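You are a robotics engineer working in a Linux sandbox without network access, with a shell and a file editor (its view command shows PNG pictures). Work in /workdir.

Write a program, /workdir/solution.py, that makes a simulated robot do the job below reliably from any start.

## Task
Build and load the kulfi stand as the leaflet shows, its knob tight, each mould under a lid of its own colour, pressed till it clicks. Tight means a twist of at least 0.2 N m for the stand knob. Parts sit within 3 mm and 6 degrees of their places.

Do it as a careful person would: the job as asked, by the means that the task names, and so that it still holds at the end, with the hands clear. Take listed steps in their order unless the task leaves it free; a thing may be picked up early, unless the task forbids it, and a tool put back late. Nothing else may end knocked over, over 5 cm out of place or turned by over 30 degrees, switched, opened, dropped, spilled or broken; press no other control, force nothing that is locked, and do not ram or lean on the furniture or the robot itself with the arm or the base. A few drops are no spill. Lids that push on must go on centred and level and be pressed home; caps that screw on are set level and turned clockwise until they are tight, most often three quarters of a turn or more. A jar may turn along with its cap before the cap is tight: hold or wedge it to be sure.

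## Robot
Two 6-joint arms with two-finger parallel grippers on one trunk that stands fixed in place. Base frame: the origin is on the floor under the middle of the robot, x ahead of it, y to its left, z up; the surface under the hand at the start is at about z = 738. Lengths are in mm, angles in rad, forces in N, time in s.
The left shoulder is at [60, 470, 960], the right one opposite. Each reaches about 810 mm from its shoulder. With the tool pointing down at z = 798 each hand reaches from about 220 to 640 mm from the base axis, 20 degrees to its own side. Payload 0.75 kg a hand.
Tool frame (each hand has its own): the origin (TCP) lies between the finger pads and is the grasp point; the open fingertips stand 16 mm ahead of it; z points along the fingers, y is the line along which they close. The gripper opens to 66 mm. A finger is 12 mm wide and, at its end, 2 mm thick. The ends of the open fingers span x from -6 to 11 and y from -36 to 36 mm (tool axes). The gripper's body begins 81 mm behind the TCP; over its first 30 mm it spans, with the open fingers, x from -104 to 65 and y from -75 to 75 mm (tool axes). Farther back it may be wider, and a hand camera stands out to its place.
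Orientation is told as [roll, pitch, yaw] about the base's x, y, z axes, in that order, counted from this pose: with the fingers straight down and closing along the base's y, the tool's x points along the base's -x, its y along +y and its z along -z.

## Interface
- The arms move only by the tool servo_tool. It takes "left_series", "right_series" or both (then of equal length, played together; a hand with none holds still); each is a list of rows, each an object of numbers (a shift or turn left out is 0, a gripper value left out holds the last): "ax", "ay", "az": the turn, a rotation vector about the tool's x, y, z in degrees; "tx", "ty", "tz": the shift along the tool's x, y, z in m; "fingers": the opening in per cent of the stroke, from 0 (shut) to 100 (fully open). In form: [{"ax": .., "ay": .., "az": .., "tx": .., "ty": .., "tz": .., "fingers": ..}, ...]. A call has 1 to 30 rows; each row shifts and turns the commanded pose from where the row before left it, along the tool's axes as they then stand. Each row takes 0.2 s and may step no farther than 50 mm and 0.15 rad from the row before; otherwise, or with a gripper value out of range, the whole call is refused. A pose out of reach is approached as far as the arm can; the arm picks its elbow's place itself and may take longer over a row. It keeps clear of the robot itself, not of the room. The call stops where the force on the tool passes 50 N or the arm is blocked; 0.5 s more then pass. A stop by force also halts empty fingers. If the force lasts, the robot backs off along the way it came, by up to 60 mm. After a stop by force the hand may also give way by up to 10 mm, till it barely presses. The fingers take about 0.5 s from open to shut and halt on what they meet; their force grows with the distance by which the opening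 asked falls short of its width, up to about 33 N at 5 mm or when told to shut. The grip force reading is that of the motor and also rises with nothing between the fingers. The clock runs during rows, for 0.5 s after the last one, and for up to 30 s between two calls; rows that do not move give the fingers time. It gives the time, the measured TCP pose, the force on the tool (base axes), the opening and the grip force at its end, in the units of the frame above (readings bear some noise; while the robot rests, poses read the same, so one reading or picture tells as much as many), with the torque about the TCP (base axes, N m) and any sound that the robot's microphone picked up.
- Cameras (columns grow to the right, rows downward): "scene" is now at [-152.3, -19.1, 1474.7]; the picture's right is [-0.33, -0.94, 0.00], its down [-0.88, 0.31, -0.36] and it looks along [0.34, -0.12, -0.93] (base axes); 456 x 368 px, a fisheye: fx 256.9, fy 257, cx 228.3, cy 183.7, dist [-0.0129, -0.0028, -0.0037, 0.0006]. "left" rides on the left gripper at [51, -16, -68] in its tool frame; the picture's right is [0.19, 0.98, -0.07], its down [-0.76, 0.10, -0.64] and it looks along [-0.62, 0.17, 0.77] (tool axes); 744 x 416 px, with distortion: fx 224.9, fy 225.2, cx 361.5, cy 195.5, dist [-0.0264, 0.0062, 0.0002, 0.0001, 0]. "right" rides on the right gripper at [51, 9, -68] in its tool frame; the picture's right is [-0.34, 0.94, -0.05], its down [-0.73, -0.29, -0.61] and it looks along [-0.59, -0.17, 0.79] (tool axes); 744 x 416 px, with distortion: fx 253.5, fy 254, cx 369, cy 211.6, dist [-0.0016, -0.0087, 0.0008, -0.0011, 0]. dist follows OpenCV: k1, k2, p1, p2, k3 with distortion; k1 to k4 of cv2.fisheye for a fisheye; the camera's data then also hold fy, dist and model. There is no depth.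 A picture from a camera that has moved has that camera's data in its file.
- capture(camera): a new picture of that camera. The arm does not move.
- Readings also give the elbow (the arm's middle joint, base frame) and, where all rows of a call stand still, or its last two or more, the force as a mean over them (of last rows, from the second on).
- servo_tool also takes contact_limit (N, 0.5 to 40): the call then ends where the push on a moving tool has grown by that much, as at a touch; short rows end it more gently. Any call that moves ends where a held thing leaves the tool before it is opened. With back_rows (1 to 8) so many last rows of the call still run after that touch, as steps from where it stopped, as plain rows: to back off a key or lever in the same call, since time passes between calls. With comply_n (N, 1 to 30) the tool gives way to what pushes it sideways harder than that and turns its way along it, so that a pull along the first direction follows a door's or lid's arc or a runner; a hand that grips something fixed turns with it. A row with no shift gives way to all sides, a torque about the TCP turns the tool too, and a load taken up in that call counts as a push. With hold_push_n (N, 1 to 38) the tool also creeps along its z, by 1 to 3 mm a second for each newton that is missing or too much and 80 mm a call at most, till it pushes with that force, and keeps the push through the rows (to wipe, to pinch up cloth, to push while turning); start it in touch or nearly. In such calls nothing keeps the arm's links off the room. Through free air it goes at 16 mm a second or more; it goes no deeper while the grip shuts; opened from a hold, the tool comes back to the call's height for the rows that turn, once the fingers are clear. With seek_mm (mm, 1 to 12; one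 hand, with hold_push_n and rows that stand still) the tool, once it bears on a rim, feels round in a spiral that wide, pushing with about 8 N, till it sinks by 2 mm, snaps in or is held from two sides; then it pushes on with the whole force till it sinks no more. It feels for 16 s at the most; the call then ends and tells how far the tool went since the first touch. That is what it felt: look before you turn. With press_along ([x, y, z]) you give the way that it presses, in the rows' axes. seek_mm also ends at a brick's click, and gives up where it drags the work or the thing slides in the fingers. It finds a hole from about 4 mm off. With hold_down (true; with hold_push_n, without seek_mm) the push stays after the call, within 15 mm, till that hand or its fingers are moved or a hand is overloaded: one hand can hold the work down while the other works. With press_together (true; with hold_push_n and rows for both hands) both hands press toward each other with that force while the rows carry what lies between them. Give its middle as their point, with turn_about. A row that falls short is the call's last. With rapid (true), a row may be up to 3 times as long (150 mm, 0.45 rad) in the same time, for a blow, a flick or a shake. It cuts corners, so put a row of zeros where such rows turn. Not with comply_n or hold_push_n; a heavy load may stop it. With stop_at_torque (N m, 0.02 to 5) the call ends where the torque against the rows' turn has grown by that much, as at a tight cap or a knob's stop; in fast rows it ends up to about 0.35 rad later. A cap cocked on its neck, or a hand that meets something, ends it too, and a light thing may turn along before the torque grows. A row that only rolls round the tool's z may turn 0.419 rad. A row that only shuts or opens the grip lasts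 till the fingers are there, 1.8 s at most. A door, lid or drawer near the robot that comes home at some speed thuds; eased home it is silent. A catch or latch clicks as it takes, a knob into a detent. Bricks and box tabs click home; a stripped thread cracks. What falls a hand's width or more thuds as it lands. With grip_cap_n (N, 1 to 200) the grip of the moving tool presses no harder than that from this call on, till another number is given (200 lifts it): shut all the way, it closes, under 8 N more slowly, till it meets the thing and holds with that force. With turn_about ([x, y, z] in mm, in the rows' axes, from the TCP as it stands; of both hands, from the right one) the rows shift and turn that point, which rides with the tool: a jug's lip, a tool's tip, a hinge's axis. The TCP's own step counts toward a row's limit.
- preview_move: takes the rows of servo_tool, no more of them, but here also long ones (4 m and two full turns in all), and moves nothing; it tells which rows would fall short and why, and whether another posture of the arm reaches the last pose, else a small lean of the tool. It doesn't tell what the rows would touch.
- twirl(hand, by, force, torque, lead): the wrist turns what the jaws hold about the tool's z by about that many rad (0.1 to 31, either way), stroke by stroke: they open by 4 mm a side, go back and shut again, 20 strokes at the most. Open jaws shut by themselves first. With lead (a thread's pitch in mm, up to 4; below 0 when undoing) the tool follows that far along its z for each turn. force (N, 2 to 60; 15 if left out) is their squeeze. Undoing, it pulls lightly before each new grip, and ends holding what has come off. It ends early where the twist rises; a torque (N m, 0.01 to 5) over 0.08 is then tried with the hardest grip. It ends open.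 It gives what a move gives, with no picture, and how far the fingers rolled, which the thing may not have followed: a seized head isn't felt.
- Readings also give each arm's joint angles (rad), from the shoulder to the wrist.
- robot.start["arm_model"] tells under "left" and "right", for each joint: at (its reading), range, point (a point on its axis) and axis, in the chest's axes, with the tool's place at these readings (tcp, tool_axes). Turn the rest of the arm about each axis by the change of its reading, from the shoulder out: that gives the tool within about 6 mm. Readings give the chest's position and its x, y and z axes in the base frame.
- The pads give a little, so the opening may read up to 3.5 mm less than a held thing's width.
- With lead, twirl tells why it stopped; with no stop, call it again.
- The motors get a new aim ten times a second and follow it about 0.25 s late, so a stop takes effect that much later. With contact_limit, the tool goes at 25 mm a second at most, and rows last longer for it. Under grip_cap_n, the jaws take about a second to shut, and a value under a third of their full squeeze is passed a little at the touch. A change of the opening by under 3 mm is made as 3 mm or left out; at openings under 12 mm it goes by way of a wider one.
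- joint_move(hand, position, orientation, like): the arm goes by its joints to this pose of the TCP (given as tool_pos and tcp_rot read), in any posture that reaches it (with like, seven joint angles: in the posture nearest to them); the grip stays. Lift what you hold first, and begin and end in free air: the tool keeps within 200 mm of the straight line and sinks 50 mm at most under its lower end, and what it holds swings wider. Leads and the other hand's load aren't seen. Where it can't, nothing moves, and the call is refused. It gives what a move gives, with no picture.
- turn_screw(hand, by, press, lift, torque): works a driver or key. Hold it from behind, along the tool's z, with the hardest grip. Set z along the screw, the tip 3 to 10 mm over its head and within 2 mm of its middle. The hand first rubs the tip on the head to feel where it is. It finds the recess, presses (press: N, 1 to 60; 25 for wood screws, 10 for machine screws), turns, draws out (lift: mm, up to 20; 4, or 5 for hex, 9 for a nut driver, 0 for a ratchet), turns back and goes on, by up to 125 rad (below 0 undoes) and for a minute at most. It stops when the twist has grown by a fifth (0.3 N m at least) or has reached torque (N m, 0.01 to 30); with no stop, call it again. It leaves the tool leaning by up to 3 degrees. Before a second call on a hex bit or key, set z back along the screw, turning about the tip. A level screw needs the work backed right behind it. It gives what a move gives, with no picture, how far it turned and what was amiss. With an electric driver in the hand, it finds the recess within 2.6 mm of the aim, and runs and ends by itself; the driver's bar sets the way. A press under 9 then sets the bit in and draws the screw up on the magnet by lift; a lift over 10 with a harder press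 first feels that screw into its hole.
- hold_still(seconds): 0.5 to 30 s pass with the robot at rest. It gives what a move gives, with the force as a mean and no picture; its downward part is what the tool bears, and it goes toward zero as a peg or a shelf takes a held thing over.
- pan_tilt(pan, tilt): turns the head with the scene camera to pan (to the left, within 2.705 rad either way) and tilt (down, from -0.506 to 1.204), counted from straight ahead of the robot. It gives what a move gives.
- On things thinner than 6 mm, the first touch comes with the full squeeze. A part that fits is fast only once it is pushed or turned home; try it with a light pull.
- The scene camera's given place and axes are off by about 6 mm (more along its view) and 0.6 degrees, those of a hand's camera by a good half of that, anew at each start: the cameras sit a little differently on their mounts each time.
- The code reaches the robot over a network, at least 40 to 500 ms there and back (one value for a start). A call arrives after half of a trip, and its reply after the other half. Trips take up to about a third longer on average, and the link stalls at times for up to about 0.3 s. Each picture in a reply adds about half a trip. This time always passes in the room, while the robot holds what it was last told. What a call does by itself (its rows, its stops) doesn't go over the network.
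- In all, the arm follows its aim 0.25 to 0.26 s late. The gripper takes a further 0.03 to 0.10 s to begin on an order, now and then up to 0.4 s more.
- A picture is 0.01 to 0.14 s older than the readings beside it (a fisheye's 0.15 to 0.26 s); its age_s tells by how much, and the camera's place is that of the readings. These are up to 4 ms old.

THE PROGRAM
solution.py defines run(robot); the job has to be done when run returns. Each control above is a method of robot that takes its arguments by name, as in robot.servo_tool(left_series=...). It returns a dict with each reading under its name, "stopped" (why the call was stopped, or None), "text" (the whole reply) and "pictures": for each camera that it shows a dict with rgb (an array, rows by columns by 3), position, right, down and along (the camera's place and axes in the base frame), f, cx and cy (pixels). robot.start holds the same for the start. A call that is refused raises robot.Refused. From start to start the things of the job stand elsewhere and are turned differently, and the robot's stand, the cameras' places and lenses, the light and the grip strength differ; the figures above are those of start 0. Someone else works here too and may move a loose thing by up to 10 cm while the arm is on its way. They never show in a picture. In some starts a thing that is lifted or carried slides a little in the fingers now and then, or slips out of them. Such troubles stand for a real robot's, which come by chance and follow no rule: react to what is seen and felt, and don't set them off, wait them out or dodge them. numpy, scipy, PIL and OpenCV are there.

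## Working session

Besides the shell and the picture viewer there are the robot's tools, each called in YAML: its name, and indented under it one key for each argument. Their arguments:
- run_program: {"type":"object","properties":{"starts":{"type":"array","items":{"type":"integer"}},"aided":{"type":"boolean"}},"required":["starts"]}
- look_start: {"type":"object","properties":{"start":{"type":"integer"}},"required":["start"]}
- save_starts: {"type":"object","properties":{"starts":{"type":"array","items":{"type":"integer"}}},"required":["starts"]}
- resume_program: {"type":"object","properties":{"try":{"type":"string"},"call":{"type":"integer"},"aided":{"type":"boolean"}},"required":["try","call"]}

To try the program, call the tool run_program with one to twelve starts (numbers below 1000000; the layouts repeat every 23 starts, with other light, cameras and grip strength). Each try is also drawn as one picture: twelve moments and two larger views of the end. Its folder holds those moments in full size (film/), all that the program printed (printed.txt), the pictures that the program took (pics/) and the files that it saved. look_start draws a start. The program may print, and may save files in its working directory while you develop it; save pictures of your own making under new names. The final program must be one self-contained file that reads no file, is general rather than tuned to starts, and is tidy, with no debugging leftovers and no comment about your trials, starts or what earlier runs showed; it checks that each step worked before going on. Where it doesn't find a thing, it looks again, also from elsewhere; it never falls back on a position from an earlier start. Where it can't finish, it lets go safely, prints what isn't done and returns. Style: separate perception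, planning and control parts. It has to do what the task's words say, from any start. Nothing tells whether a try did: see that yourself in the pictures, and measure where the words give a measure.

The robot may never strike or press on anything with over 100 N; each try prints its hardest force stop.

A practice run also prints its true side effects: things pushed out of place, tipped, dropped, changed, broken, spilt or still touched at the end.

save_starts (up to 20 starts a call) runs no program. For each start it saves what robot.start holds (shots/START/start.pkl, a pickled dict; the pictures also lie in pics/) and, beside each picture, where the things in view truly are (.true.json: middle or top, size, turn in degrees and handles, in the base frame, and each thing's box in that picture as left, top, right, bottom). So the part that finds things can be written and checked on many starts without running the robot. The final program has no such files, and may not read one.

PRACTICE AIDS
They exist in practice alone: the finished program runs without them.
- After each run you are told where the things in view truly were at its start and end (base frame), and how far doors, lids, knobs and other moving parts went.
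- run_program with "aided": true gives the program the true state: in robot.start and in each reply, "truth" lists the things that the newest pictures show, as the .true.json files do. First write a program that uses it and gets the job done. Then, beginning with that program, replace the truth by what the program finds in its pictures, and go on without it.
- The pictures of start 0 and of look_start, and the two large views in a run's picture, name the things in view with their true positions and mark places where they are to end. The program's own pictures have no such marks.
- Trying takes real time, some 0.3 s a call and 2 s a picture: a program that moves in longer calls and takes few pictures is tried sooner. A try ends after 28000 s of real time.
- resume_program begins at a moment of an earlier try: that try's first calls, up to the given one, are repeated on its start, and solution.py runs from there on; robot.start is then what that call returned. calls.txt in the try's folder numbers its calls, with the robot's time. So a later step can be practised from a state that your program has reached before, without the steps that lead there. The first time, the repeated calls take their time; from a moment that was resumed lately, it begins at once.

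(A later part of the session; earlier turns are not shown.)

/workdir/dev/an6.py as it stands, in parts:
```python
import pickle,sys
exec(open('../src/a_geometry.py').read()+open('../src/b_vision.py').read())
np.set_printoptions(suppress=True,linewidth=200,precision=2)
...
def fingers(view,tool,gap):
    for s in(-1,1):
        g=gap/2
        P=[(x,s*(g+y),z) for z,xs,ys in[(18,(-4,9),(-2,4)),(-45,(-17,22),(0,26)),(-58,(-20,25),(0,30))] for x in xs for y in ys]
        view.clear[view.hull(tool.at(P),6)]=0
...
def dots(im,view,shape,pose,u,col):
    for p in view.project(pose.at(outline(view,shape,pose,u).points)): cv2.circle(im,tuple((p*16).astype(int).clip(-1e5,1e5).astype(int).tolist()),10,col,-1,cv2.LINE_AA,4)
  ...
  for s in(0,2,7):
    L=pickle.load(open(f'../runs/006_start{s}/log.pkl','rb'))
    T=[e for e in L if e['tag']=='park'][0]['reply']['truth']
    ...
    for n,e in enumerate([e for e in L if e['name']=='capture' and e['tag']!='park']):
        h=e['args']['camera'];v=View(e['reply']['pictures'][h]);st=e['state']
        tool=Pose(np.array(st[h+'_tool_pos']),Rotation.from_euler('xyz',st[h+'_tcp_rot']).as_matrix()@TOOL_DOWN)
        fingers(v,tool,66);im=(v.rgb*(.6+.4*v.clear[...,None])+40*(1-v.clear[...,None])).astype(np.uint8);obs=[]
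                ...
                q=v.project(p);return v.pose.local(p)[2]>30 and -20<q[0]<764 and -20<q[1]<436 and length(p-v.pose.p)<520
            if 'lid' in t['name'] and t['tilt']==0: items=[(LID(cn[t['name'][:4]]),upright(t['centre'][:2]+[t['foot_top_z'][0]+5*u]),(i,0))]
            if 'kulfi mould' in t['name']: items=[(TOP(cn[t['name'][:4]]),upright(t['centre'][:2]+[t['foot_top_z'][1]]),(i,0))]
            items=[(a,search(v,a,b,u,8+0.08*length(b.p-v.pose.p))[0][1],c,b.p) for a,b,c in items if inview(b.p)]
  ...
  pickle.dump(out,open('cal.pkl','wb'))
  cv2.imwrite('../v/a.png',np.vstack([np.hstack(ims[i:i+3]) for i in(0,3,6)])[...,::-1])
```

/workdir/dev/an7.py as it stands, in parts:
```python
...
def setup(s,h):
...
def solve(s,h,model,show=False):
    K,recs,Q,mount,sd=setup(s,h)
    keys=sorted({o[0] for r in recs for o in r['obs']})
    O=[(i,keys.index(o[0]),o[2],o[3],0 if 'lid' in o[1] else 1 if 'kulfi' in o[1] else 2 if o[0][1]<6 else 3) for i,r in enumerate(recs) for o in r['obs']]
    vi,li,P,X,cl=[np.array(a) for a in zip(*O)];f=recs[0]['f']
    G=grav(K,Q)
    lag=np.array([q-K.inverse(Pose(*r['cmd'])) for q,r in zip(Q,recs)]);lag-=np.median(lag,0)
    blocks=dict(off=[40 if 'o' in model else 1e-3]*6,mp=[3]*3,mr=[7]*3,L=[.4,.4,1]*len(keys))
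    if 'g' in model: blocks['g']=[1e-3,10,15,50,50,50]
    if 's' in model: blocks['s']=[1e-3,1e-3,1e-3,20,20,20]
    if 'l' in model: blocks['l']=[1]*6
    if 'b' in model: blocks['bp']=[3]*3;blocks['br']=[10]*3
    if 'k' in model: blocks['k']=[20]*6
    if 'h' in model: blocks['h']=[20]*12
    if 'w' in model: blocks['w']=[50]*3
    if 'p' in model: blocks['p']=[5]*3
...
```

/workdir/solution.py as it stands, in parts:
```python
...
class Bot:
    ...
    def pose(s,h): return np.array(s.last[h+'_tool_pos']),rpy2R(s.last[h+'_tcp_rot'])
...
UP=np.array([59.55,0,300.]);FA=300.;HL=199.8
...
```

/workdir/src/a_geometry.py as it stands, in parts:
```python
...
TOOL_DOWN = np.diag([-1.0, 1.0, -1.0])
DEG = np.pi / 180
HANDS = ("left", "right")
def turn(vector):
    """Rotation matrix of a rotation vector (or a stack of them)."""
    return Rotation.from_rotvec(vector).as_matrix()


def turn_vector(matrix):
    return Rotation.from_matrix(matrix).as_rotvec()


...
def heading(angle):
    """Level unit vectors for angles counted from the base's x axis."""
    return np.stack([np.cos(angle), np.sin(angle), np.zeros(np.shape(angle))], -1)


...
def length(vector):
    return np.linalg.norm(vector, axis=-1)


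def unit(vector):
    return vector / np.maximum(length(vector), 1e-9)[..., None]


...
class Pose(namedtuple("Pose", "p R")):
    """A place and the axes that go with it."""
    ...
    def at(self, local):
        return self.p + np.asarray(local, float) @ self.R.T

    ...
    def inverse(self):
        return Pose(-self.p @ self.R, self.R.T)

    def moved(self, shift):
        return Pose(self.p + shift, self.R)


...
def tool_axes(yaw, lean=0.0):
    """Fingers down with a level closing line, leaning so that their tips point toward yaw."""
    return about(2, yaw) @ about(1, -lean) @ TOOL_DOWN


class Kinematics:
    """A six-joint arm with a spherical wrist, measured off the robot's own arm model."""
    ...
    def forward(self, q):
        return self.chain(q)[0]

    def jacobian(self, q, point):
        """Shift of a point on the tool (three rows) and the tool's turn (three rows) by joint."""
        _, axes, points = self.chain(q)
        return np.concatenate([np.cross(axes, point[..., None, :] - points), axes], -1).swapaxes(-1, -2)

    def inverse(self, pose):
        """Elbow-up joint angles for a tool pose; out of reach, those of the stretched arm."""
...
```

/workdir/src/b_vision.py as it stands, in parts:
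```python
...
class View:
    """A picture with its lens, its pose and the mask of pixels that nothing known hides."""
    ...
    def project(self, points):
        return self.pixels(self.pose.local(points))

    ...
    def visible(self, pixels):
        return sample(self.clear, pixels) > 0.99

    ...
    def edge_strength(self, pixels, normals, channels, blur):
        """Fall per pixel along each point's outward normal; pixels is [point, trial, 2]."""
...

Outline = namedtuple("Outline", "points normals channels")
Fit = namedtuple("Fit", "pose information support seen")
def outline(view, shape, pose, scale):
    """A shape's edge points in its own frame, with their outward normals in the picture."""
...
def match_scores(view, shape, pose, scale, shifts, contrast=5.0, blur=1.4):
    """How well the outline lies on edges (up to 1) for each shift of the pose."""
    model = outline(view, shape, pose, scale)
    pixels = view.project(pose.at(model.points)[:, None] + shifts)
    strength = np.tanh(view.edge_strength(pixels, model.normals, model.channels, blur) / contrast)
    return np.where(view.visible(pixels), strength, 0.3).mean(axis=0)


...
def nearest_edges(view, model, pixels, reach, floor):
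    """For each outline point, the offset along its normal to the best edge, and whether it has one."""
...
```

```bash
cd /workdir
cd dev; sed -i "s/L=\[.4,.4,1\]\*len(keys)/L=sum([[2,2,1] if len([1 for k2 in keys if k2[0]==k[0]])>1 else [.4,.4,1] for k in keys],[])/" an7.py; python3 an7.py op owp opg ob; cat > an8.py <<'E'
from an6 import *
import an7
rr=None;acc={}
G={'lid':(0,27,-2,24),'mould':(0,27,72,98),'mouldlow':(0,27,0,40),'hole':(0,27,-6,20),'rim':(64,91,-6,20),'hub':(0,27,-3,23),'base':(64,91,-6,20),'rod':(0,27,60,86),'tube':(0,27,22,48),'knob':(0,27,2,28)}
for s in (0,2,7):
  L=pickle.load(open(f'../runs/006_start{s}/log.pkl','rb'))
  T=[e for e in L if e['tag']=='park'][0]['reply']['truth']
  u=(T[0]['size'][0]+[t for t in T if 'disc' in t['name']][0]['size'][0])/2/162.2
  for h in HANDS:
    r=an7.solve(s,h,'opg');x=r['x']*r['sig'];g=lambda k:x[r['idx'][k]]
    t=r['K'].forward(r['Q']+(g('off')+g('g')*(r['G']-r['G'].mean(0)*[1,1,1,0,0,0]))/1000)
    P=t.p+g('p')+t.R@(r['mount'].p+g('mp'));R=t.R@turn(g('mr')/1000)@r['mount'].R
    LM={k:r['P'][list(r['li']).index(i)]+g('L').reshape(-1,3)[i] for i,k in enumerate(r['keys'])}
    items=[]
    for i,t in enumerate(T):
        p=np.array(t['centre'][:2]+[t['foot_top_z'][0]]);n=t['name']
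        if (i,0) in LM and 'disc' not in n: p[:2]=LM[i,0][:2]
        if 'lid' in n: items+=[('lid',p)]
        elif 'kulfi mould' in n: items+=[('mould',p),('mouldlow',p)]
        elif 'disc' in n:
            if (i,6) in LM and h=='right':
                H=np.array([LM[i,k] for k in range(6)]);c=H.mean(0);print('ring',length(H-c)/u,c-p,LM[i,6]-p,'mp',g('mp'),'p',g('p'),'g',g('g'))
                items+=[('hole',np.r_[q[:2],p[2]]) for q in H]+[(k,np.r_[c[:2],p[2]]) for k in('rim','hub')]
        elif 'base' in n: items+=[('base',p),('rod',p)]
        else: items+=[('tube' if 'tube' in n else 'knob',p)]
    for k,e in enumerate([e for e in L if e['name']=='capture' and e['args']['camera']==h][:27]):
        v=View(e['reply']['pictures'][h]);st=e['state']
        fingers(v,Pose(np.array(st[h+'_tool_pos']),Rotation.from_euler('xyz',st[h+'_tcp_rot']).as_matrix()@TOOL_DOWN),66)
        v.pose=Pose(P[k],R[k])
        for n,p in items:
            if length(p-v.pose.p)>290: continue
            a,b,c,d=G[n];Z,Rr=np.meshgrid(np.linspace(d,c,79),np.linspace(a,b,82),indexing='ij')
            o=heading(np.arange(16)*np.pi/8+k)
            px=v.project(p+u*(o[:,None]*Rr.ravel()[:,None]+UP*Z.ravel()[:,None]))
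            m=p+u*(o*(a+b)/2+UP*(c+d)/2);nn=unit(v.project(m+.1*np.cross(UP,o))-v.project(m))[:,::-1]*[1,-1]
            S=np.sqrt(v.edge_strength(px,nn,np.array(['any']*16),.5));V=v.visible(px)
            A=acc.setdefault(n,np.zeros((2,79*82)));A[0]+=(S*V).sum(0);A[1]+=V.sum(0)
ims=[]
for n,(a,b,c,d) in G.items():
    m=(acc[n][0]/(acc[n][1]+1)).reshape(79,82);m=(m-m.min())/(np.ptp(m));im=cv2.applyColorMap(cv2.resize((m**1.5*255).astype(np.uint8),(328,316),interpolation=cv2.INTER_CUBIC),cv2.COLORMAP_JET)
    pk=np.argwhere((m==cv2.dilate(m,np.ones((5,5))))&(m>.35));print(n,[(round(a+(b-a)*j/81,1),round(d+(c-d)*i/78,1),round(float(m[i,j]),2)) for i,j in pk.tolist()])
    cv2.putText(im,f'{n} r{a}..{b} z{c}..{d}',(3,14),0,.5,(255,255,255));ims.append(im)
cv2.imwrite('../v/a.png',np.vstack([np.hstack(ims[:5]),np.hstack(ims[5:])]))
E
time python3 an8.py
```

```text
op       0.240/0.53 0.148/0.24 0.310/0.80 0.162/0.29 0.219/0.44 0.161/0.27
owp      0.248/0.51 0.138/0.24 0.288/0.77 0.153/0.28 0.216/0.40 0.155/0.26
opg      0.243/0.51 0.150/0.24 0.281/0.73 0.159/0.28 0.225/0.46 0.164/0.27
ob       0.226/0.49 0.145/0.24 0.310/0.80 0.154/0.30 0.214/0.44 0.162/0.27
0 left opg med 0.24 p90 0.66
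0 right opg med 0.15 p90 0.26
ring [58.7 58.6 58.7 58.7 58.6 58.6] [-0.  -0.2  3.5] [-0.  -0.2  2.7] mp [-5.   3.  -0.3] p [-3.4  0.7 -7.7] g [ 0.  -0.1 -0.5  1.8  2.5  8. ]
2 left opg med 0.28 p90 0.93
2 right opg med 0.16 p90 0.33
ring [58.7 58.7 58.7 58.7 58.7 58.6] [-0.2  0.3  3.4] [-0.1  0.4  2.6] mp [ 4.   1.6 -9.9] p [ 4.8  0.5 -2.7] g [ 0.  -0.  -0.4 -1.  -2.1 -0.4]
7 left opg med 0.23 p90 0.60
7 right opg med 0.16 p90 0.30
ring [58.4 58.4 58.4 58.4 58.4 58.4] [ 0.  -0.   3.6] [0.1 0.  2.5] mp [-2.3 -1.1  1.1] p [-1.9  0.9 -1.6] g [ 0.  -0.  -0.   0.8 -0.2 -5.5]
lid [(6.3, 19.0, 0.59), (7.0, 12.3, 0.36), (22.7, 9.7, 1.0)]
mould [(19.0, 92.3, 1.0), (18.0, 90.7, 0.9), (20.7, 89.3, 0.85), (19.7, 74.3, 0.48)]
mouldlow [(14.0, 35.4, 0.96), (13.3, 30.3, 1.0), (2.7, 15.4, 0.64), (5.7, 15.4, 0.59), (0.0, 13.3, 0.75), (0.0, 10.8, 0.68), (9.0, 6.2, 0.4), (16.3, 0.5, 0.47)]
hole [(15.7, 2.3, 1.0)]
rim [(81.3, 2.3, 1.0)]
hub [(0.0, 20.7, 0.53), (4.0, 16.0, 1.0), (11.3, 15.3, 0.41), (0.0, 11.3, 0.56)]
base [(74.3, 20.0, 0.4), (84.0, 20.0, 0.52), (75.0, 17.7, 0.5), (81.0, 17.3, 0.74), (87.7, 16.3, 0.41), (75.0, 16.0, 0.5), (77.3, 13.3, 0.62), (86.0, 11.7, 0.55), (88.3, 11.3, 0.47), (80.0, 11.0, 0.99), (88.3, 10.0, 0.5), (79.7, 8.0, 1.0), (81.0, 8.0, 0.98), (80.0, 6.0, 1.0), (85.7, 1.3, 0.7), (80.0, 0.0, 0.65), (84.3, -1.3, 0.66), (89.3, -3.0, 0.6), (82.0, -5.7, 0.43)]
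rod [(3.0, 76.0, 0.38), (0.0, 72.0, 0.74), (0.0, 67.3, 0.56), (2.0, 65.7, 0.9), (4.7, 63.3, 0.39), (0.0, 63.0, 1.0), (3.7, 60.0, 0.53)]
tube [(0.0, 47.7, 0.44), (1.3, 46.3, 0.42), (4.0, 41.0, 1.0), (10.3, 40.7, 0.54), (0.7, 34.3, 0.51), (0.0, 31.3, 0.43)]
knob [(13.3, 21.0, 1.0), (13.0, 9.3, 0.47)]
real	0m10.602s
user	0m11.568s
sys	0m1.247s
```

View /workdir/v/a.png

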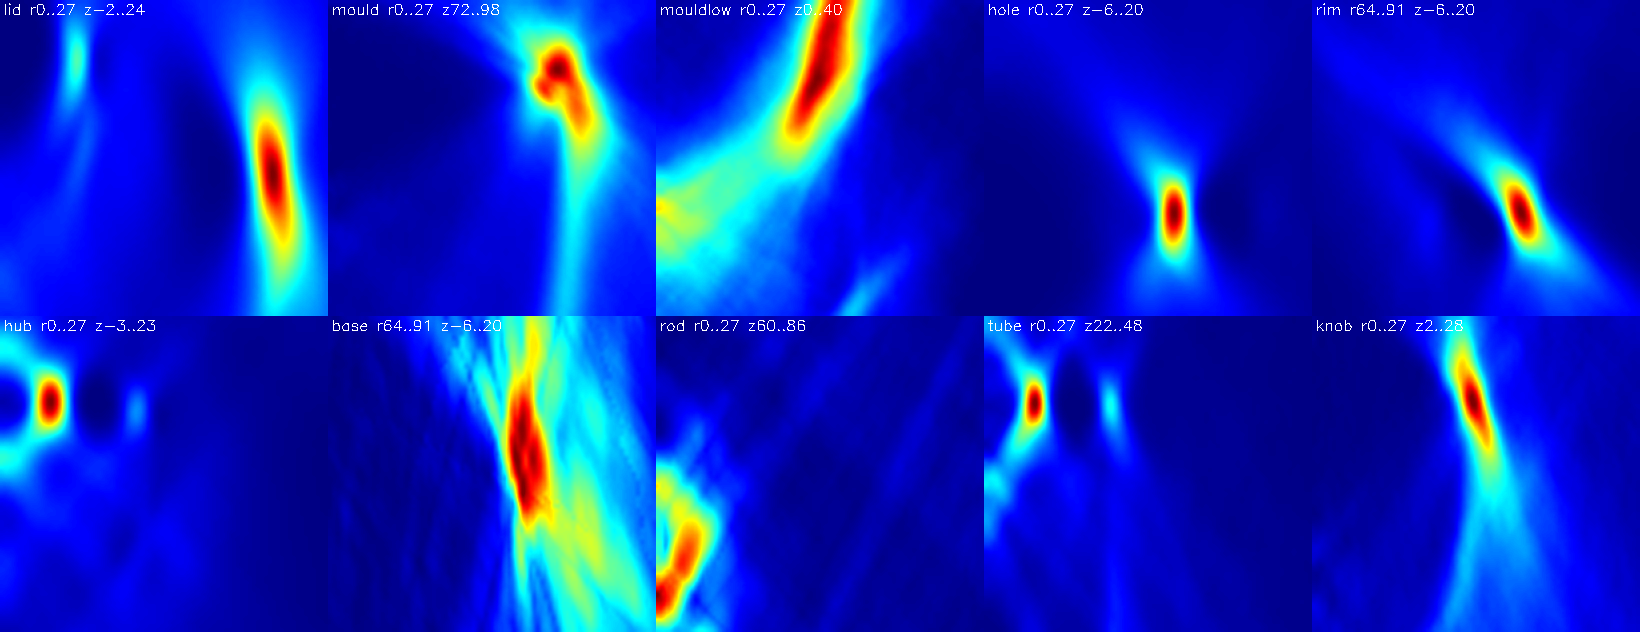

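```bash
cd /workdir
python3 - <<'E'
s=open('src/b_vision.py').read()
s=s.replace('''Outline = namedtuple(''','''class Line(namedtuple("Line", "start end outward channel count", defaults=(8,))):
    """A straight edge."""

    def trace(self, eye):
        along = np.subtract(self.end, self.start)
        points = self.start + along * ((np.arange(self.count) + 0.5) / self.count)[:, None]
        return points, np.tile(unit(along), (self.count, 1)), np.tile(self.outward, (self.count, 1))


Outline = namedtuple(''')
open('src/b_vision.py','w').write(s)
E
cd dev; cat > an9.py <<'E'
from an6 import *
views=[]
for s in range(32):
    d=pickle.load(open(f'../shots/{s}/start.pkl','rb'))
    for h in HANDS:
        v=View(d['pictures'][h]);v.pose=Pose(np.array(d[h+'_tool_pos']),Rotation.from_euler('xyz',d[h+'_tcp_rot']).as_matrix()@TOOL_DOWN).inverse()@v.pose;views.append(v)
# per finger: far edge (x,y at z=14; x,y at z=-36), tip (y,z), near edge (x,y at z=14; x,y at z=-16)
g=np.array([[-1.5,33,-10,36,33,16,7,34.5,14,42]]*2,float).ravel()
def shape(g):
    out=[]
    for s,a in zip((-1,1),g.reshape(2,-1)):
        out+=[Line((a[0],s*a[1],14),(a[2],s*a[3],-36),(-1,-s,0),'dark',12),Line((0,s*a[4],a[5]),(5,s*a[4],a[5]),(0,-s,1),'dark',5),Line((a[6],s*a[7],14),(a[8],s*a[9],-16),(1,0,0),'dark',10)]
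    return out
I=Pose(np.zeros(3),np.eye(3));grid=np.array(list(itertools.product(np.arange(-10,10.1,1),np.arange(-10,10.1,1),np.arange(-12,12.1,2))))
off=[grid[match_scores(v,shape(g),I,1,grid,blur=3).argmax()] for v in views];g0=g.copy()
poses=[I.moved(o) for o in off];tot=np.zeros((64,6));tot[:,:3]=off
for it,reach in enumerate((14,10,8,6,4,3,2,2)):
    A=[];B=[]
    for k,v in enumerate(views):
        p=poses[k];m=outline(v,shape(g),p,1);P=p.at(m.points);px=v.project(P);o,f=nearest_edges(v,m,px,reach,4)
        bs=np.einsum("nkc,nc->nk", v.project(P[:, None] + 0.01 * np.eye(3)) - px[:, None],m.normals) / 0.01
        J=np.zeros((len(P),20+6*64));J[:,20+6*k:26+6*k]=np.hstack([bs,np.cross(P-v.pose.p,bs)])
        for j in range(20): J[:,j]=np.sum(bs*(outline(v,shape(g+np.eye(20)[j]),p,1).points-m.points),1)
        A.append(J[f]);B.append(o[f])
    A=np.vstack(A);B=np.concatenate(B);pr=np.r_[[1/9]*20,np.tile([1/12]*3+[1/.006**2]*3,64)];e=0*B
    for sp in(reach,reach/2,reach/4):
        W=A.T/(1+(e/sp)**2)/.25;d=np.linalg.solve(W@A+np.diag(pr),W@B-pr*np.r_[g-g0,tot.ravel()]);e=B-A@d
    g+=d[:20];dd=d[20:].reshape(-1,6);tot+=dd
    poses=[Pose(v.pose.p+turn(x[3:])@(p.p-v.pose.p)+x[:3],turn(x[3:])@p.R) for v,p,x in zip(views,poses,dd)]
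    print(len(B),np.median(abs(e)).round(2),end='; ')
print();print(g.reshape(2,-1));print(tot.std(0)*[1,1,1,1e3,1e3,1e3],tot[::2].mean(0),tot[1::2].mean(0));print(-tot[[0,1,4,5,14,15]]*[1,1,1,1e3,1e3,1e3])
ims=[]
for k in(0,5,14,21):
    im=views[k].rgb.astype(np.uint8);dots(im,views[k],shape(g),poses[k],1,(255,0,0));ims.append(im[60:,150:600])
cv2.imwrite('../v/a.png',np.hstack(ims)[...,::-1])
E
time python3 an9.py
```

```text
3405 0.16; 3440 0.1; 3434 0.14; 3424 0.12; 3410 0.11; 3399 0.1; 3380 0.09; 3380 0.09; 
[[  1.41  31.41 -16.13  36.01  31.64  11.74   9.13  33.07  15.58  44.77]
 [  1.7   30.12 -15.94  34.97  30.36  11.26   9.29  31.36  15.6   43.8 ]]
[2.54 2.03 3.1  3.35 2.73 2.92] [ 0.02 -1.   -0.46 -0.   -0.    0.  ] [ 0.01  0.74  0.35  0.   -0.   -0.  ]
[[-2.51 -1.43  2.78  0.94 -2.75  5.57]
 [-5.73  1.71 -0.27 -3.78  2.35  1.44]
 [ 2.23 -0.06  0.51  6.02  4.14 -2.93]
 [ 1.86  0.77 -8.4  -3.49  3.01  0.88]
 [ 2.4   2.5   4.61 -5.14  1.82 -2.55]
 [-3.57 -2.16  1.7  -3.26  2.9   3.35]]
real	0m8.716s
user	0m8.498s
sys	0m1.549s
```

View /workdir/v/a.png

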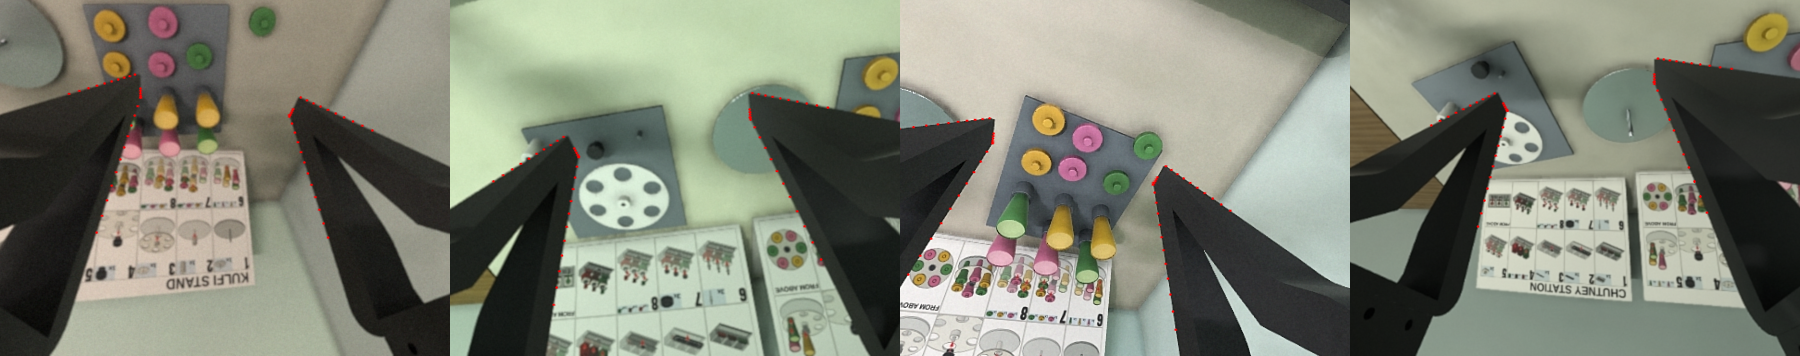

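```bash
cd /workdir/dev; python3 - <<'E'
s=open('an9.py').read()
s=s.replace("zip((-1,1),g.reshape(2,-1))","zip((-1,1),[g[:10]]*2)").replace("[1/9]*20","[1/90]*4+[1e6]+[1/90]*15").replace("-1.5,33,-10,36","-2,33,-20,37")
s=s.replace("pr*np.r_[g-g0,tot.ravel()]","pr*np.r_[g-g0,(tot-anchor).ravel()]").replace(";e=0*B",";e=0*B\n    for k in (0,1,4,5,14,15): pr[20+6*k:23+6*k]=[4,4,1]")
s=s.replace("poses=[I.moved","anchor=np.zeros((64,6));anchor[[0,1,4,5,14,15],:3]=-np.array([[-1.6,-1.6,2.6],[-5,3,-.3],[3.1,-.7,-.7],[4,1.6,-9.9],[3.8,2.9,3.7],[-2.3,-1.1,1.1]])\nposes=[I.moved")
open('an9.py','w').write(s)
E
python3 an9.py; cat > an10.py <<'E'
from an7 import *
for s in D:
  for h in HANDS:
    K,recs,Q,mount,sd=setup(s,h)
    t=K.forward(Q);tp=np.array([r['tool'][0] for r in recs]);tR=np.array([r['tool'][1] for r in recs])
    dp=tp-t.p;dr=turn_vector(tR@t.R.transpose(0,2,1))*1000
    print(s,h,np.array2string(np.r_[dp[:26].std(0),dr[:26].std(0),dp[26:].std(0),dr[26:].std(0)],precision=2),np.round([K.upper[0],K.upper[2],K.fore,K.hand],2).tolist())
E
python3 an10.py
```

```text
3449 0.13; 3441 0.11; 3436 0.09; 3430 0.08; 3416 0.08; 3410 0.07; 3391 0.07; 3390 0.07; 
[[ -2.32  33.18 -19.89  37.95  33.    16.32   8.68  36.17  14.9   48.58]
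 [ -2.    33.   -20.    37.    33.    16.     7.    34.5   14.    42.  ]]
[2.69 1.97 3.32 3.36 2.74 2.86] [-0.97 -0.63 -0.07  0.    0.    0.  ] [-0.97 -0.47  0.99  0.   -0.   -0.  ]
[[-1.68 -2.03  2.74 -0.06 -3.51  5.74]
 [-5.21  2.88 -0.78 -5.2   3.55  0.91]
 [ 3.32 -0.84  0.12  2.93  4.15 -4.13]
 [ 3.31  1.68 -9.44 -6.49  2.67 -1.06]
 [ 3.47  2.42  4.41 -5.91  2.01 -2.1 ]
 [-2.46 -1.05  1.35 -6.27  1.38  1.27]]
0 left [0.18 0.25 0.15 0.74 0.83 1.23 0.29 0.19 0.36 1.14 1.11 0.71] [59.5, 300.03, 300.08, 199.71]
0 right [0.2  0.19 0.21 0.74 1.03 0.74 0.2  0.3  0.24 0.56 0.92 0.73] [59.54, 299.97, 300.01, 199.82]
2 left [0.19 0.17 0.15 0.98 1.16 0.66 0.15 0.27 0.16 0.63 0.72 0.78] [59.57, 300.01, 299.99, 199.71]
2 right [0.19 0.15 0.13 1.11 0.86 0.87 0.23 0.24 0.29 0.98 1.05 0.87] [59.54, 300.01, 300.05, 199.72]
7 left [0.21 0.14 0.17 1.01 1.32 0.8  0.22 0.3  0.24 0.79 0.94 0.53] [59.57, 299.95, 299.94, 199.81]
7 right [0.16 0.18 0.21 0.77 0.94 0.81 0.26 0.29 0.26 0.44 0.81 0.66] [59.57, 300.0, 300.0, 199.73]
```

```bash
cd /workdir
cd dev; cat > an11.py <<'E'
from an7 import *
for s in D:
  L=pickle.load(open(f'../runs/006_start{s}/log.pkl','rb'))
  for h in HANDS:
    K=setup(s,h)[0];A=[];B=[];lag=[];dq=[];prev=None
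    for i,e in enumerate(L[:-1]):
        if e['name']!='servo_tool' or h+'_series' not in e['args']: continue
        r=e['reply'];P=Pose(np.array(r[h+'_tool_pos']),Rotation.from_euler('xyz',r[h+'_tcp_rot']).as_matrix()@TOOL_DOWN)
        q=K.inverse(P);d=q-K.inverse(Pose(*L[i+1]['cmd'][h]));J=K.jacobian(q,P.p);J[:3]/=1000
        if e['tag']=='fine': lag.append(d);dq.append(q-prev)
        prev=q
        M=np.linalg.inv(J.T);A.append(np.hstack([M*d,M]));B.append(np.r_[r[h+'_contact_force'],r[h+'_moment']])
    A=np.array(A);B=np.array(B);lag=np.array(lag)*1e3;dq=np.array(dq)*1e3
    k=np.linalg.lstsq(A[:,:3].reshape(-1,12),B[:,:3].ravel())[0]
    pr=A@k
    print(s,h,'k',k[:6],'off mrad',1e3*k[6:]/k[:6],'rms',(pr-B).std(0)[:3],'mom slope',[round(np.polyfit(pr[:,j],B[:,j],1)[0].item(),2) for j in(3,4,5)])
    print('    lag+',np.array([lag[dq[:,j]>2.5,j].mean() for j in range(6)]),'lag-',np.array([lag[dq[:,j]<-2.5,j].mean() for j in range(6)]),'min',lag.min(0),'max',lag.max(0))
E
python3 an11.py
```

```text
0 left k [  41.8  161.7   43.6 -127.9   62.7   22.9] off mrad [-24.   -7.8  -1.8  -7.7 -13.9  44.6] rms [3.8 2.  2.5] mom slope [0.04, 0.04, 0.11]
    lag+ [-0.1 -9.2 -6.2 -6.6  2.5  4.2] lag- [ 3.8 27.5  4.1 -3.2  4.9  4.1] min [ -4.2 -14.  -12.  -14.2  -4.3  -5. ] max [ 6.8 31.3 12.8  3.3 11.1 11.4]
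0 right k [ -44.9  164.9   19.9 -173.5   72.2   71.7] off mrad [ 20.8 -18.5 -77.1 -26.7 -28.8  22.6] rms [4.  2.2 2.2] mom slope [0.01, 0.05, 0.02]
    lag+ [ -3.6 -10.2  -8.5   9.3  -1.8  -6.6] lag- [ 0.4 30.8  2.6 12.5  2.9 -4.1] min [ -5.9 -13.5 -12.9   2.3  -8.9 -12.1] max [ 3.8 34.4 10.6 20.3  8.4  1.8]
2 left k [ 90.1 191.5 -53.7 118.  126.5 -25.6] off mrad [ 25.8  -9.5 -42.5 -26.1   3.1 106.2] rms [4.8 2.2 3.7] mom slope [0.06, 0.06, -0.31]
    lag+ [  1.    7.1 -16.2   4.8  14.4  -2.7] lag- [ 4.3 44.7 -5.3 10.7 16.6 -2.5] min [ -2.    3.5 -23.2  -1.    5.7  -8.8] max [ 7.2 48.6  1.  17.4 24.7  5.8]
2 right k [  32.4  132.8  131.4 -106.3  -68.5   23.2] off mrad [ -4.1 -10.   -4.6 -23.3  10.   18.9] rms [3.8 2.2 2.1] mom slope [0.03, 0.07, 0.01]
    lag+ [-3.1 -8.6 -5.4 14.5 -1.5 -7.5] lag- [ 0.  31.5  6.7 17.2  1.6 -4.6] min [ -6.1 -10.4 -11.7   4.7 -10.1 -14.9] max [ 2.5 35.  12.9 24.7  8.8  3.9]
7 left k [ 60.3 118.5 150.8 -67.6   2.3  -6.2] off mrad [  22.1  -11.1    1.9   13.9 -221.3  207.3] rms [3.6 1.2 1.5] mom slope [0.09, 0.08, 0.17]
    lag+ [ -2.5  -5.  -11.   -8.4   4.2   0.4] lag- [ 1.2 32.2  4.  -5.3  9.2  0.9] min [ -5.6 -10.8 -15.5 -15.5  -4.7  -8.8] max [ 4.  36.  10.   1.5 14.2  6.7]
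7 right k [ -13.4  152.3   91.9 -144.9  -71.7   50.5] off mrad [178.3 -12.1  -6.7 -40.   16.   65.2] rms [4.3 1.8 3. ] mom slope [0.01, 0.07, 0.01]
    lag+ [ -4.7  -8.8  -7.6  16.2   0.5 -12.6] lag- [-0.8 29.7  7.1 18.6  2.7 -9.2] min [ -7.7 -12.  -13.6   6.2  -7.6 -19.9] max [ 1.8 34.4 12.4 27.6  9.  -1.1]
```

```bash
cd /workdir/dev; sed -i 's/M=np.linalg.inv(J.T);/S=np.array([1,1,1,LEN,LEN,LEN]);Js=J*S[:,None];M=S[:,None]*np.linalg.solve(Js@Js.T+LAM**2*np.eye(6),Js);/; s/^for s in D:/LEN,LAM=map(float,sys.argv[1:3])\nfor s in D:/; /lag+/d' an11.py; for a in "0.001 0.01" "0.1 0.05" "0.05 0.02"; do echo $a; python3 an11.py $a; done
```

```text
0.001 0.01
0 left k [  51.7   83.2  598.5  -97.4  340.7 3991.4] off mrad [-42.5  49.   -9.4  41.4  25.5 108.9] rms [4.6 2.3 2.6] mom slope [0.07, -0.14, 0.05]
0 right k [ -42.5  118.1  655.6  116.6  409.3 6040.2] off mrad [22.1 23.3 -5.9 -9.1 19.5 18.7] rms [5.  2.9 3.1] mom slope [0.22, 0.06, 0.04]
2 left k [  12.2  102.   585.9  543.9  428.6 2507.9] off mrad [-344.1   55.9   -9.     1.9   27.9  109.4] rms [4.7 2.6 3.8] mom slope [-0.2, 0.12, 0.65]
2 right k [ -13.7   85.2  745.5  148.8  378.4 4494.8] off mrad [ 2.9 10.2 -4.5 -8.8  8.4 -4.6] rms [4.9 2.6 2.4] mom slope [0.17, 0.5, 0.06]
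7 left k [  29.8   59.9  662.2  -31.   249.3 1051.5] off mrad [ -2.2  37.3  -2.3 143.2  17.9 209.6] rms [4.3 1.6 1.6] mom slope [0.07, -0.14, -0.09]
7 right k [ -83.7   65.1  722.1  152.2  591.7 8881.1] off mrad [ -5.5  45.5  -6.9 -18.2  12.2  -0.8] rms [4.3 2.1 2.7] mom slope [0.07, 0.37, 0.03]
0.1 0.05
0 left k [ 76.4 131.  210.7 366.9 113.2  19.3] off mrad [ -0.1  91.6  41.7  -2.7 125.7  28.1] rms [3.4 2.4 2. ] mom slope [0.0, 0.05, 0.01]
0 right k [134.7 173.4 168.  -37.  325.6 -29.6] off mrad [  0.1  31.3  28.8 -68.3  23.9  -6.4] rms [3.8 2.3 2.7] mom slope [-0.0, 0.07, 0.01]
2 left k [220.5 141.2 209.  -48.8 175.6 106. ] off mrad [ -0.3 116.4  73.1 -25.6 115.7  -1.8] rms [3.8 2.2 2.6] mom slope [-0.02, 0.04, 0.07]
2 right k [ 133.2  143.5  264.7 -108.6  125.6  -85.5] off mrad [  9.5  13.2   5.5 -10.1  27.2  20.5] rms [4.1 2.4 2.4] mom slope [0.04, 0.09, 0.01]
7 left k [ 95.6 121.8 256.4  52.6 103.4   8.8] off mrad [  26.9   53.7   23.5  -51.5   79.1 -311.6] rms [3.5 1.6 1.6] mom slope [0.02, 0.1, 0.03]
7 right k [170.2 140.4 222.6 -45.8 179.7 -85.9] off mrad [  8.5  48.9  23.4 -56.8  49.8  25.2] rms [4.4 2.  2.8] mom slope [0.0, 0.07, -0.0]
0.05 0.02
0 left k [101.1 132.9 161.3 384.6  81.  -24.2] off mrad [ -4.6  76.6  54.1   1.  143.3 -28.2] rms [3.6 2.4 2.1] mom slope [0.0, 0.05, 0.01]
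0 right k [ 122.5  171.2  101.  -105.3  262.1  -20.4] off mrad [ -0.4  24.   44.9 -33.3  22.4 -19.7] rms [3.8 2.3 2.5] mom slope [0.0, 0.06, 0.01]
2 left k [217.6 141.1 154.9 -13.  130.7 127.7] off mrad [  5.5 113.8 107.  117.9 148.   -9.5] rms [4.  2.3 2.5] mom slope [-0.02, 0.04, 0.07]
2 right k [  92.5  141.9  206.2 -268.6   62.8  -34.6] off mrad [ 14.8   1.8   3.3 -16.6  20.2  47.5] rms [3.9 2.3 2.3] mom slope [0.02, 0.09, 0.02]
7 left k [ 88.1 118.7 214.1 128.6  61.7   6.1] off mrad [  22.3   35.8   22.9   -8.    87.  -346.8] rms [3.6 1.5 1.6] mom slope [0.04, 0.1, 0.03]
7 right k [ 154.6  142.   171.3 -372.4  105.   -63.8] off mrad [  6.3  39.7  30.3 -26.4  67.6  19.3] rms [4.4 2.  2.7] mom slope [0.0, 0.07, -0.0]
```

```bash
cd /workdir; cat > dev/e4.py <<'E'
import pickle
class A:
    def __init__(s,robot,h):
        s.r=robot;s.h=h;s.st=robot.start;s.K=Kinematics(robot.start['arm_model'][h],np.array(robot.start['chest position']))
        s.aim=s.K.inverse(Pose(s.read().p,TOOL_DOWN));s.log=[]
    def read(s): return Pose(np.array(s.st[s.h+'_tool_pos']),Rotation.from_euler('xyz',s.st[s.h+'_tcp_rot']).as_matrix()@TOOL_DOWN)
    def q(s): return s.K.inverse(s.read())
    def play(s,aims,tag='',fingers=None,**k):
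        rows=[]
        for a in aims:
            d=s.K.forward(s.aim).inverse()@s.K.forward(a);s.aim=np.array(a)
            rows.append(dict(zip(('tx','ty','tz','ax','ay','az'),np.r_[d.p/1000,turn_vector(d.R)/DEG].tolist())))
        if fingers is not None: rows[0]['fingers']=fingers
        s.st=s.r.servo_tool(**{s.h+'_series':rows},**k)
        s.log.append((tag,s.aim,s.q(),s.st[s.h+'_contact_force']+s.st[s.h+'_moment'],s.st['stopped']))
        if s.st['stopped']: s.aim=s.q()
    def go(s,pose,n=20,**k):
        q=s.K.inverse(pose);t=np.linspace(0,1,n+1)[1:];t=t*t*(3-2*t)
        s.play(list(s.aim+t[:,None]*(q-s.aim))+[q],**k)
def run(robot):
    f=open('out.txt','w');np.set_printoptions(suppress=True,linewidth=200,precision=1)
    a=A(robot,'left');half=np.array([2,19.5,6,1.8,1.6,1.2])/1e3;d=np.array([1,1,1,1,-1,1])
    b=A(robot,'right');b.go(Pose(np.array([300,-450,1000.]),tool_axes(0)))
    rng=np.random.default_rng(0)
    for back,mode in((.008,0),(.012,0),(.02,0),(.012,1),(.02,1),(.012,2)):
      for rep in range(3):
        P=Pose(np.array([330,20,850])+rng.uniform(-50,50,3),tool_axes(-1,.1));qd=a.K.inverse(P)
        a.go(P);aim=qd+d*half;E=[];QE=[]
        for it in range(7):
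            r=aim-d*(2*half+back)
            a.play([r,r,aim,aim] if mode==0 else [r,r,aim-d*back,aim-d*back/2,aim,aim] if mode==1 else [r,r,aim,aim,aim,aim,aim,aim])
            e=a.read().p-P.p;E.append('%.1f/%.1f'%(length(e[:2]),e[2]));QE.append(a.q()-aim)
            aim=aim+(qd-a.q())*(1 if it<1 else .6)
        print(back,mode,*E,'sd',np.std(QE[1:],0)*1e3,'bias',(np.mean(QE[1:],0)+d*half)*1e3,file=f)
    z=robot.start['truth'][0]['foot_top_z'][0]
    P=Pose(np.array([320,40,z+40]),tool_axes(-1,0));a.go(P,fingers=0)
    for k in range(22):
        a.play([a.aim+np.array([0,.01,0,0,0,0])]*3,'q2')
        if a.st['left_contact_force'][2]>22: break
    for j,st,n in((2,.005,6),(2,-.005,8),(2,.005,4),(4,.006,5),(4,-.006,9),(4,.006,4),(3,.006,5),(3,-.006,9),(3,.006,4),(0,.004,5),(0,-.004,9),(0,.004,4)):
        for k in range(n): a.play([a.aim+np.eye(6)[j]*st]*3,'q%d'%(j+1))
    a.go(P.moved([0,0,60]))
    pickle.dump(a.log,open('log.pkl','wb'));f.close()
E
cat src/a_geometry.py dev/e4.py > solution.py
```

```text
(no output)
```

run_program:
  starts: [0]
  aided: true

```text
start 0: the program crashed; ended at 73 s after 36 calls; force stops 0; side effects: none; picture: runs/007_start0/film.png
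truly, at the start (base frame, mm): kulfi stand base middle [482.0, 10.0, 777.0], turned -87.0 degrees; spacer tube middle [664.0, -79.0, 759.0], turned -166.0 degrees; mould holder disc middle [641.0, -256.0, 754.0], turned 1.0 degrees; pistachio kulfi mould middle [613.0, 345.0, 791.0], turned 40.0 degrees; rose kulfi mould middle [631.0, 204.0, 791.0], turned -66.0 degrees; mango kulfi mould middle [556.0, 266.0, 791.0], turned -63.0 degrees; pistachio kulfi mould middle [565.0, 196.0, 791.0], turned -18.0 degrees; rose kulfi mould middle [622.0, 274.0, 791.0], turned -121.0 degrees; mango kulfi mould middle [548.0, 336.0, 791.0], turned -171.0 degrees; stand knob middle [415.0, -123.0, 750.0], turned -39.0 degrees; green mould lid middle [406.0, 421.0, 748.0], turned -169.0 degrees; pink mould lid middle [496.0, 254.0, 755.0], turned 100.0 degrees; yellow mould lid middle [503.0, 178.0, 755.0], turned 56.0 degrees; green mould lid middle [474.0, 319.0, 755.0], turned -90.0 degrees; pink mould lid middle [426.0, 256.0, 755.0], turned 102.0 degrees; yellow mould lid middle [441.0, 174.0, 755.0], turned -7.0 degrees
truly, at the end (base frame, mm): kulfi stand base middle [482.0, 10.0, 777.0], turned -87.0 degrees; spacer tube middle [664.0, -79.0, 759.0], turned -166.0 degrees; mould holder disc middle [641.0, -256.0, 754.0], turned 1.0 degrees; pistachio kulfi mould middle [613.0, 345.0, 791.0], turned 40.0 degrees; rose kulfi mould middle [631.0, 204.0, 791.0], turned -66.0 degrees; mango kulfi mould middle [556.0, 266.0, 791.0], turned -63.0 degrees; pistachio kulfi mould middle [565.0, 196.0, 791.0], turned -18.0 degrees; rose kulfi mould middle [622.0, 274.0, 791.0], turned -121.0 degrees; mango kulfi mould middle [548.0, 336.0, 791.0], turned -171.0 degrees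; stand knob middle [415.0, -123.0, 750.0], turned -39.0 degrees; green mould lid middle [406.0, 421.0, 748.0], turned -169.0 degrees; pink mould lid middle [496.0, 254.0, 755.0], turned 100.0 degrees; yellow mould lid middle [503.0, 178.0, 755.0], turned 56.0 degrees; green mould lid middle [474.0, 319.0, 755.0], turned -90.0 degrees; pink mould lid middle [426.0, 256.0, 755.0], turned 102.0 degrees; yellow mould lid middle [441.0, 174.0, 755.0], turned -7.0 degrees
Traceback (most recent call last):
  File "solution.py", line 195, in run
    a.play([r,r,aim,aim] if mode==0 else [r,r,aim-d*back,aim-d*back/2,aim,aim] if mode==1 else [r,r,aim,aim,aim,aim,aim,aim])
    ~~~~~~^^^^^^^^^^^^^^^^^^^^^^^^^^^^^^^^^^^^^^^^^^^^^^^^^^^^^^^^^^^^^^^^^^^^^^^^^^^^^^^^^^^^^^^^^^^^^^^^^^^^^^^^^^^^^^^^^^^
  File "solution.py", line 178, in play
    s.st=s.r.servo_tool(**{s.h+'_series':rows},**k)
         ~~~~~~~~~~~~~~^^^^^^^^^^^^^^^^^^^^^^^^^^^^
Refused: row 1 steps farther than a row can; nothing moved
```

```bash
cd /workdir; python3 - <<'E'
s=open('dev/e4.py').read()
s=s.replace("""        for a in aims:
            d=""","""        A=[];prev=s.aim
        for a in aims:
            d=s.K.forward(prev).inverse()@s.K.forward(a);n=int(max(length(d.p)/45,length(turn_vector(d.R))/.135))+1
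            A+=list(np.linspace(prev,a,n+1)[1:]);prev=a
        for a in A:
            d=""")
open('dev/e4.py','w').write(s)
E
cat src/a_geometry.py dev/e4.py > solution.py
```

```text
(no output)
```

run_program:
  starts: [0]
  aided: true

```text
start 0: the program ran to its end; ended at 441 s after 228 calls; force stops 0; side effects: none; picture: runs/008_start0/film.png
truly, at the start (base frame, mm): kulfi stand base middle [482.0, 10.0, 777.0], turned -87.0 degrees; spacer tube middle [664.0, -79.0, 759.0], turned -166.0 degrees; mould holder disc middle [641.0, -256.0, 754.0], turned 1.0 degrees; pistachio kulfi mould middle [613.0, 345.0, 791.0], turned 40.0 degrees; rose kulfi mould middle [631.0, 204.0, 791.0], turned -66.0 degrees; mango kulfi mould middle [556.0, 266.0, 791.0], turned -63.0 degrees; pistachio kulfi mould middle [565.0, 196.0, 791.0], turned -18.0 degrees; rose kulfi mould middle [622.0, 274.0, 791.0], turned -121.0 degrees; mango kulfi mould middle [548.0, 336.0, 791.0], turned -171.0 degrees; stand knob middle [415.0, -123.0, 750.0], turned -39.0 degrees; green mould lid middle [406.0, 421.0, 748.0], turned -169.0 degrees; pink mould lid middle [496.0, 254.0, 755.0], turned 100.0 degrees; yellow mould lid middle [503.0, 178.0, 755.0], turned 56.0 degrees; green mould lid middle [474.0, 319.0, 755.0], turned -90.0 degrees; pink mould lid middle [426.0, 256.0, 755.0], turned 102.0 degrees; yellow mould lid middle [441.0, 174.0, 755.0], turned -7.0 degrees
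truly, at the end (base frame, mm): kulfi stand base middle [482.0, 10.0, 777.0], turned -87.0 degrees; spacer tube middle [664.0, -79.0, 759.0], turned -166.0 degrees; mould holder disc middle [641.0, -256.0, 754.0], turned 1.0 degrees; pistachio kulfi mould middle [613.0, 345.0, 791.0], turned 40.0 degrees; rose kulfi mould middle [631.0, 204.0, 791.0], turned -66.0 degrees; mango kulfi mould middle [556.0, 266.0, 791.0], turned -63.0 degrees; pistachio kulfi mould middle [565.0, 196.0, 791.0], turned -18.0 degrees; rose kulfi mould middle [622.0, 274.0, 791.0], turned -121.0 degrees; mango kulfi mould middle [548.0, 336.0, 791.0], turned -171.0 degrees; stand knob middle [415.0, -123.0, 750.0], turned -39.0 degrees; green mould lid middle [406.0, 421.0, 748.0], turned -169.0 degrees; pink mould lid middle [496.0, 254.0, 755.0], turned 100.0 degrees; yellow mould lid middle [503.0, 178.0, 755.0], turned 56.0 degrees; green mould lid middle [474.0, 319.0, 755.0], turned -90.0 degrees; pink mould lid middle [426.0, 256.0, 755.0], turned 102.0 degrees; yellow mould lid middle [441.0, 174.0, 755.0], turned -7.0 degrees
```

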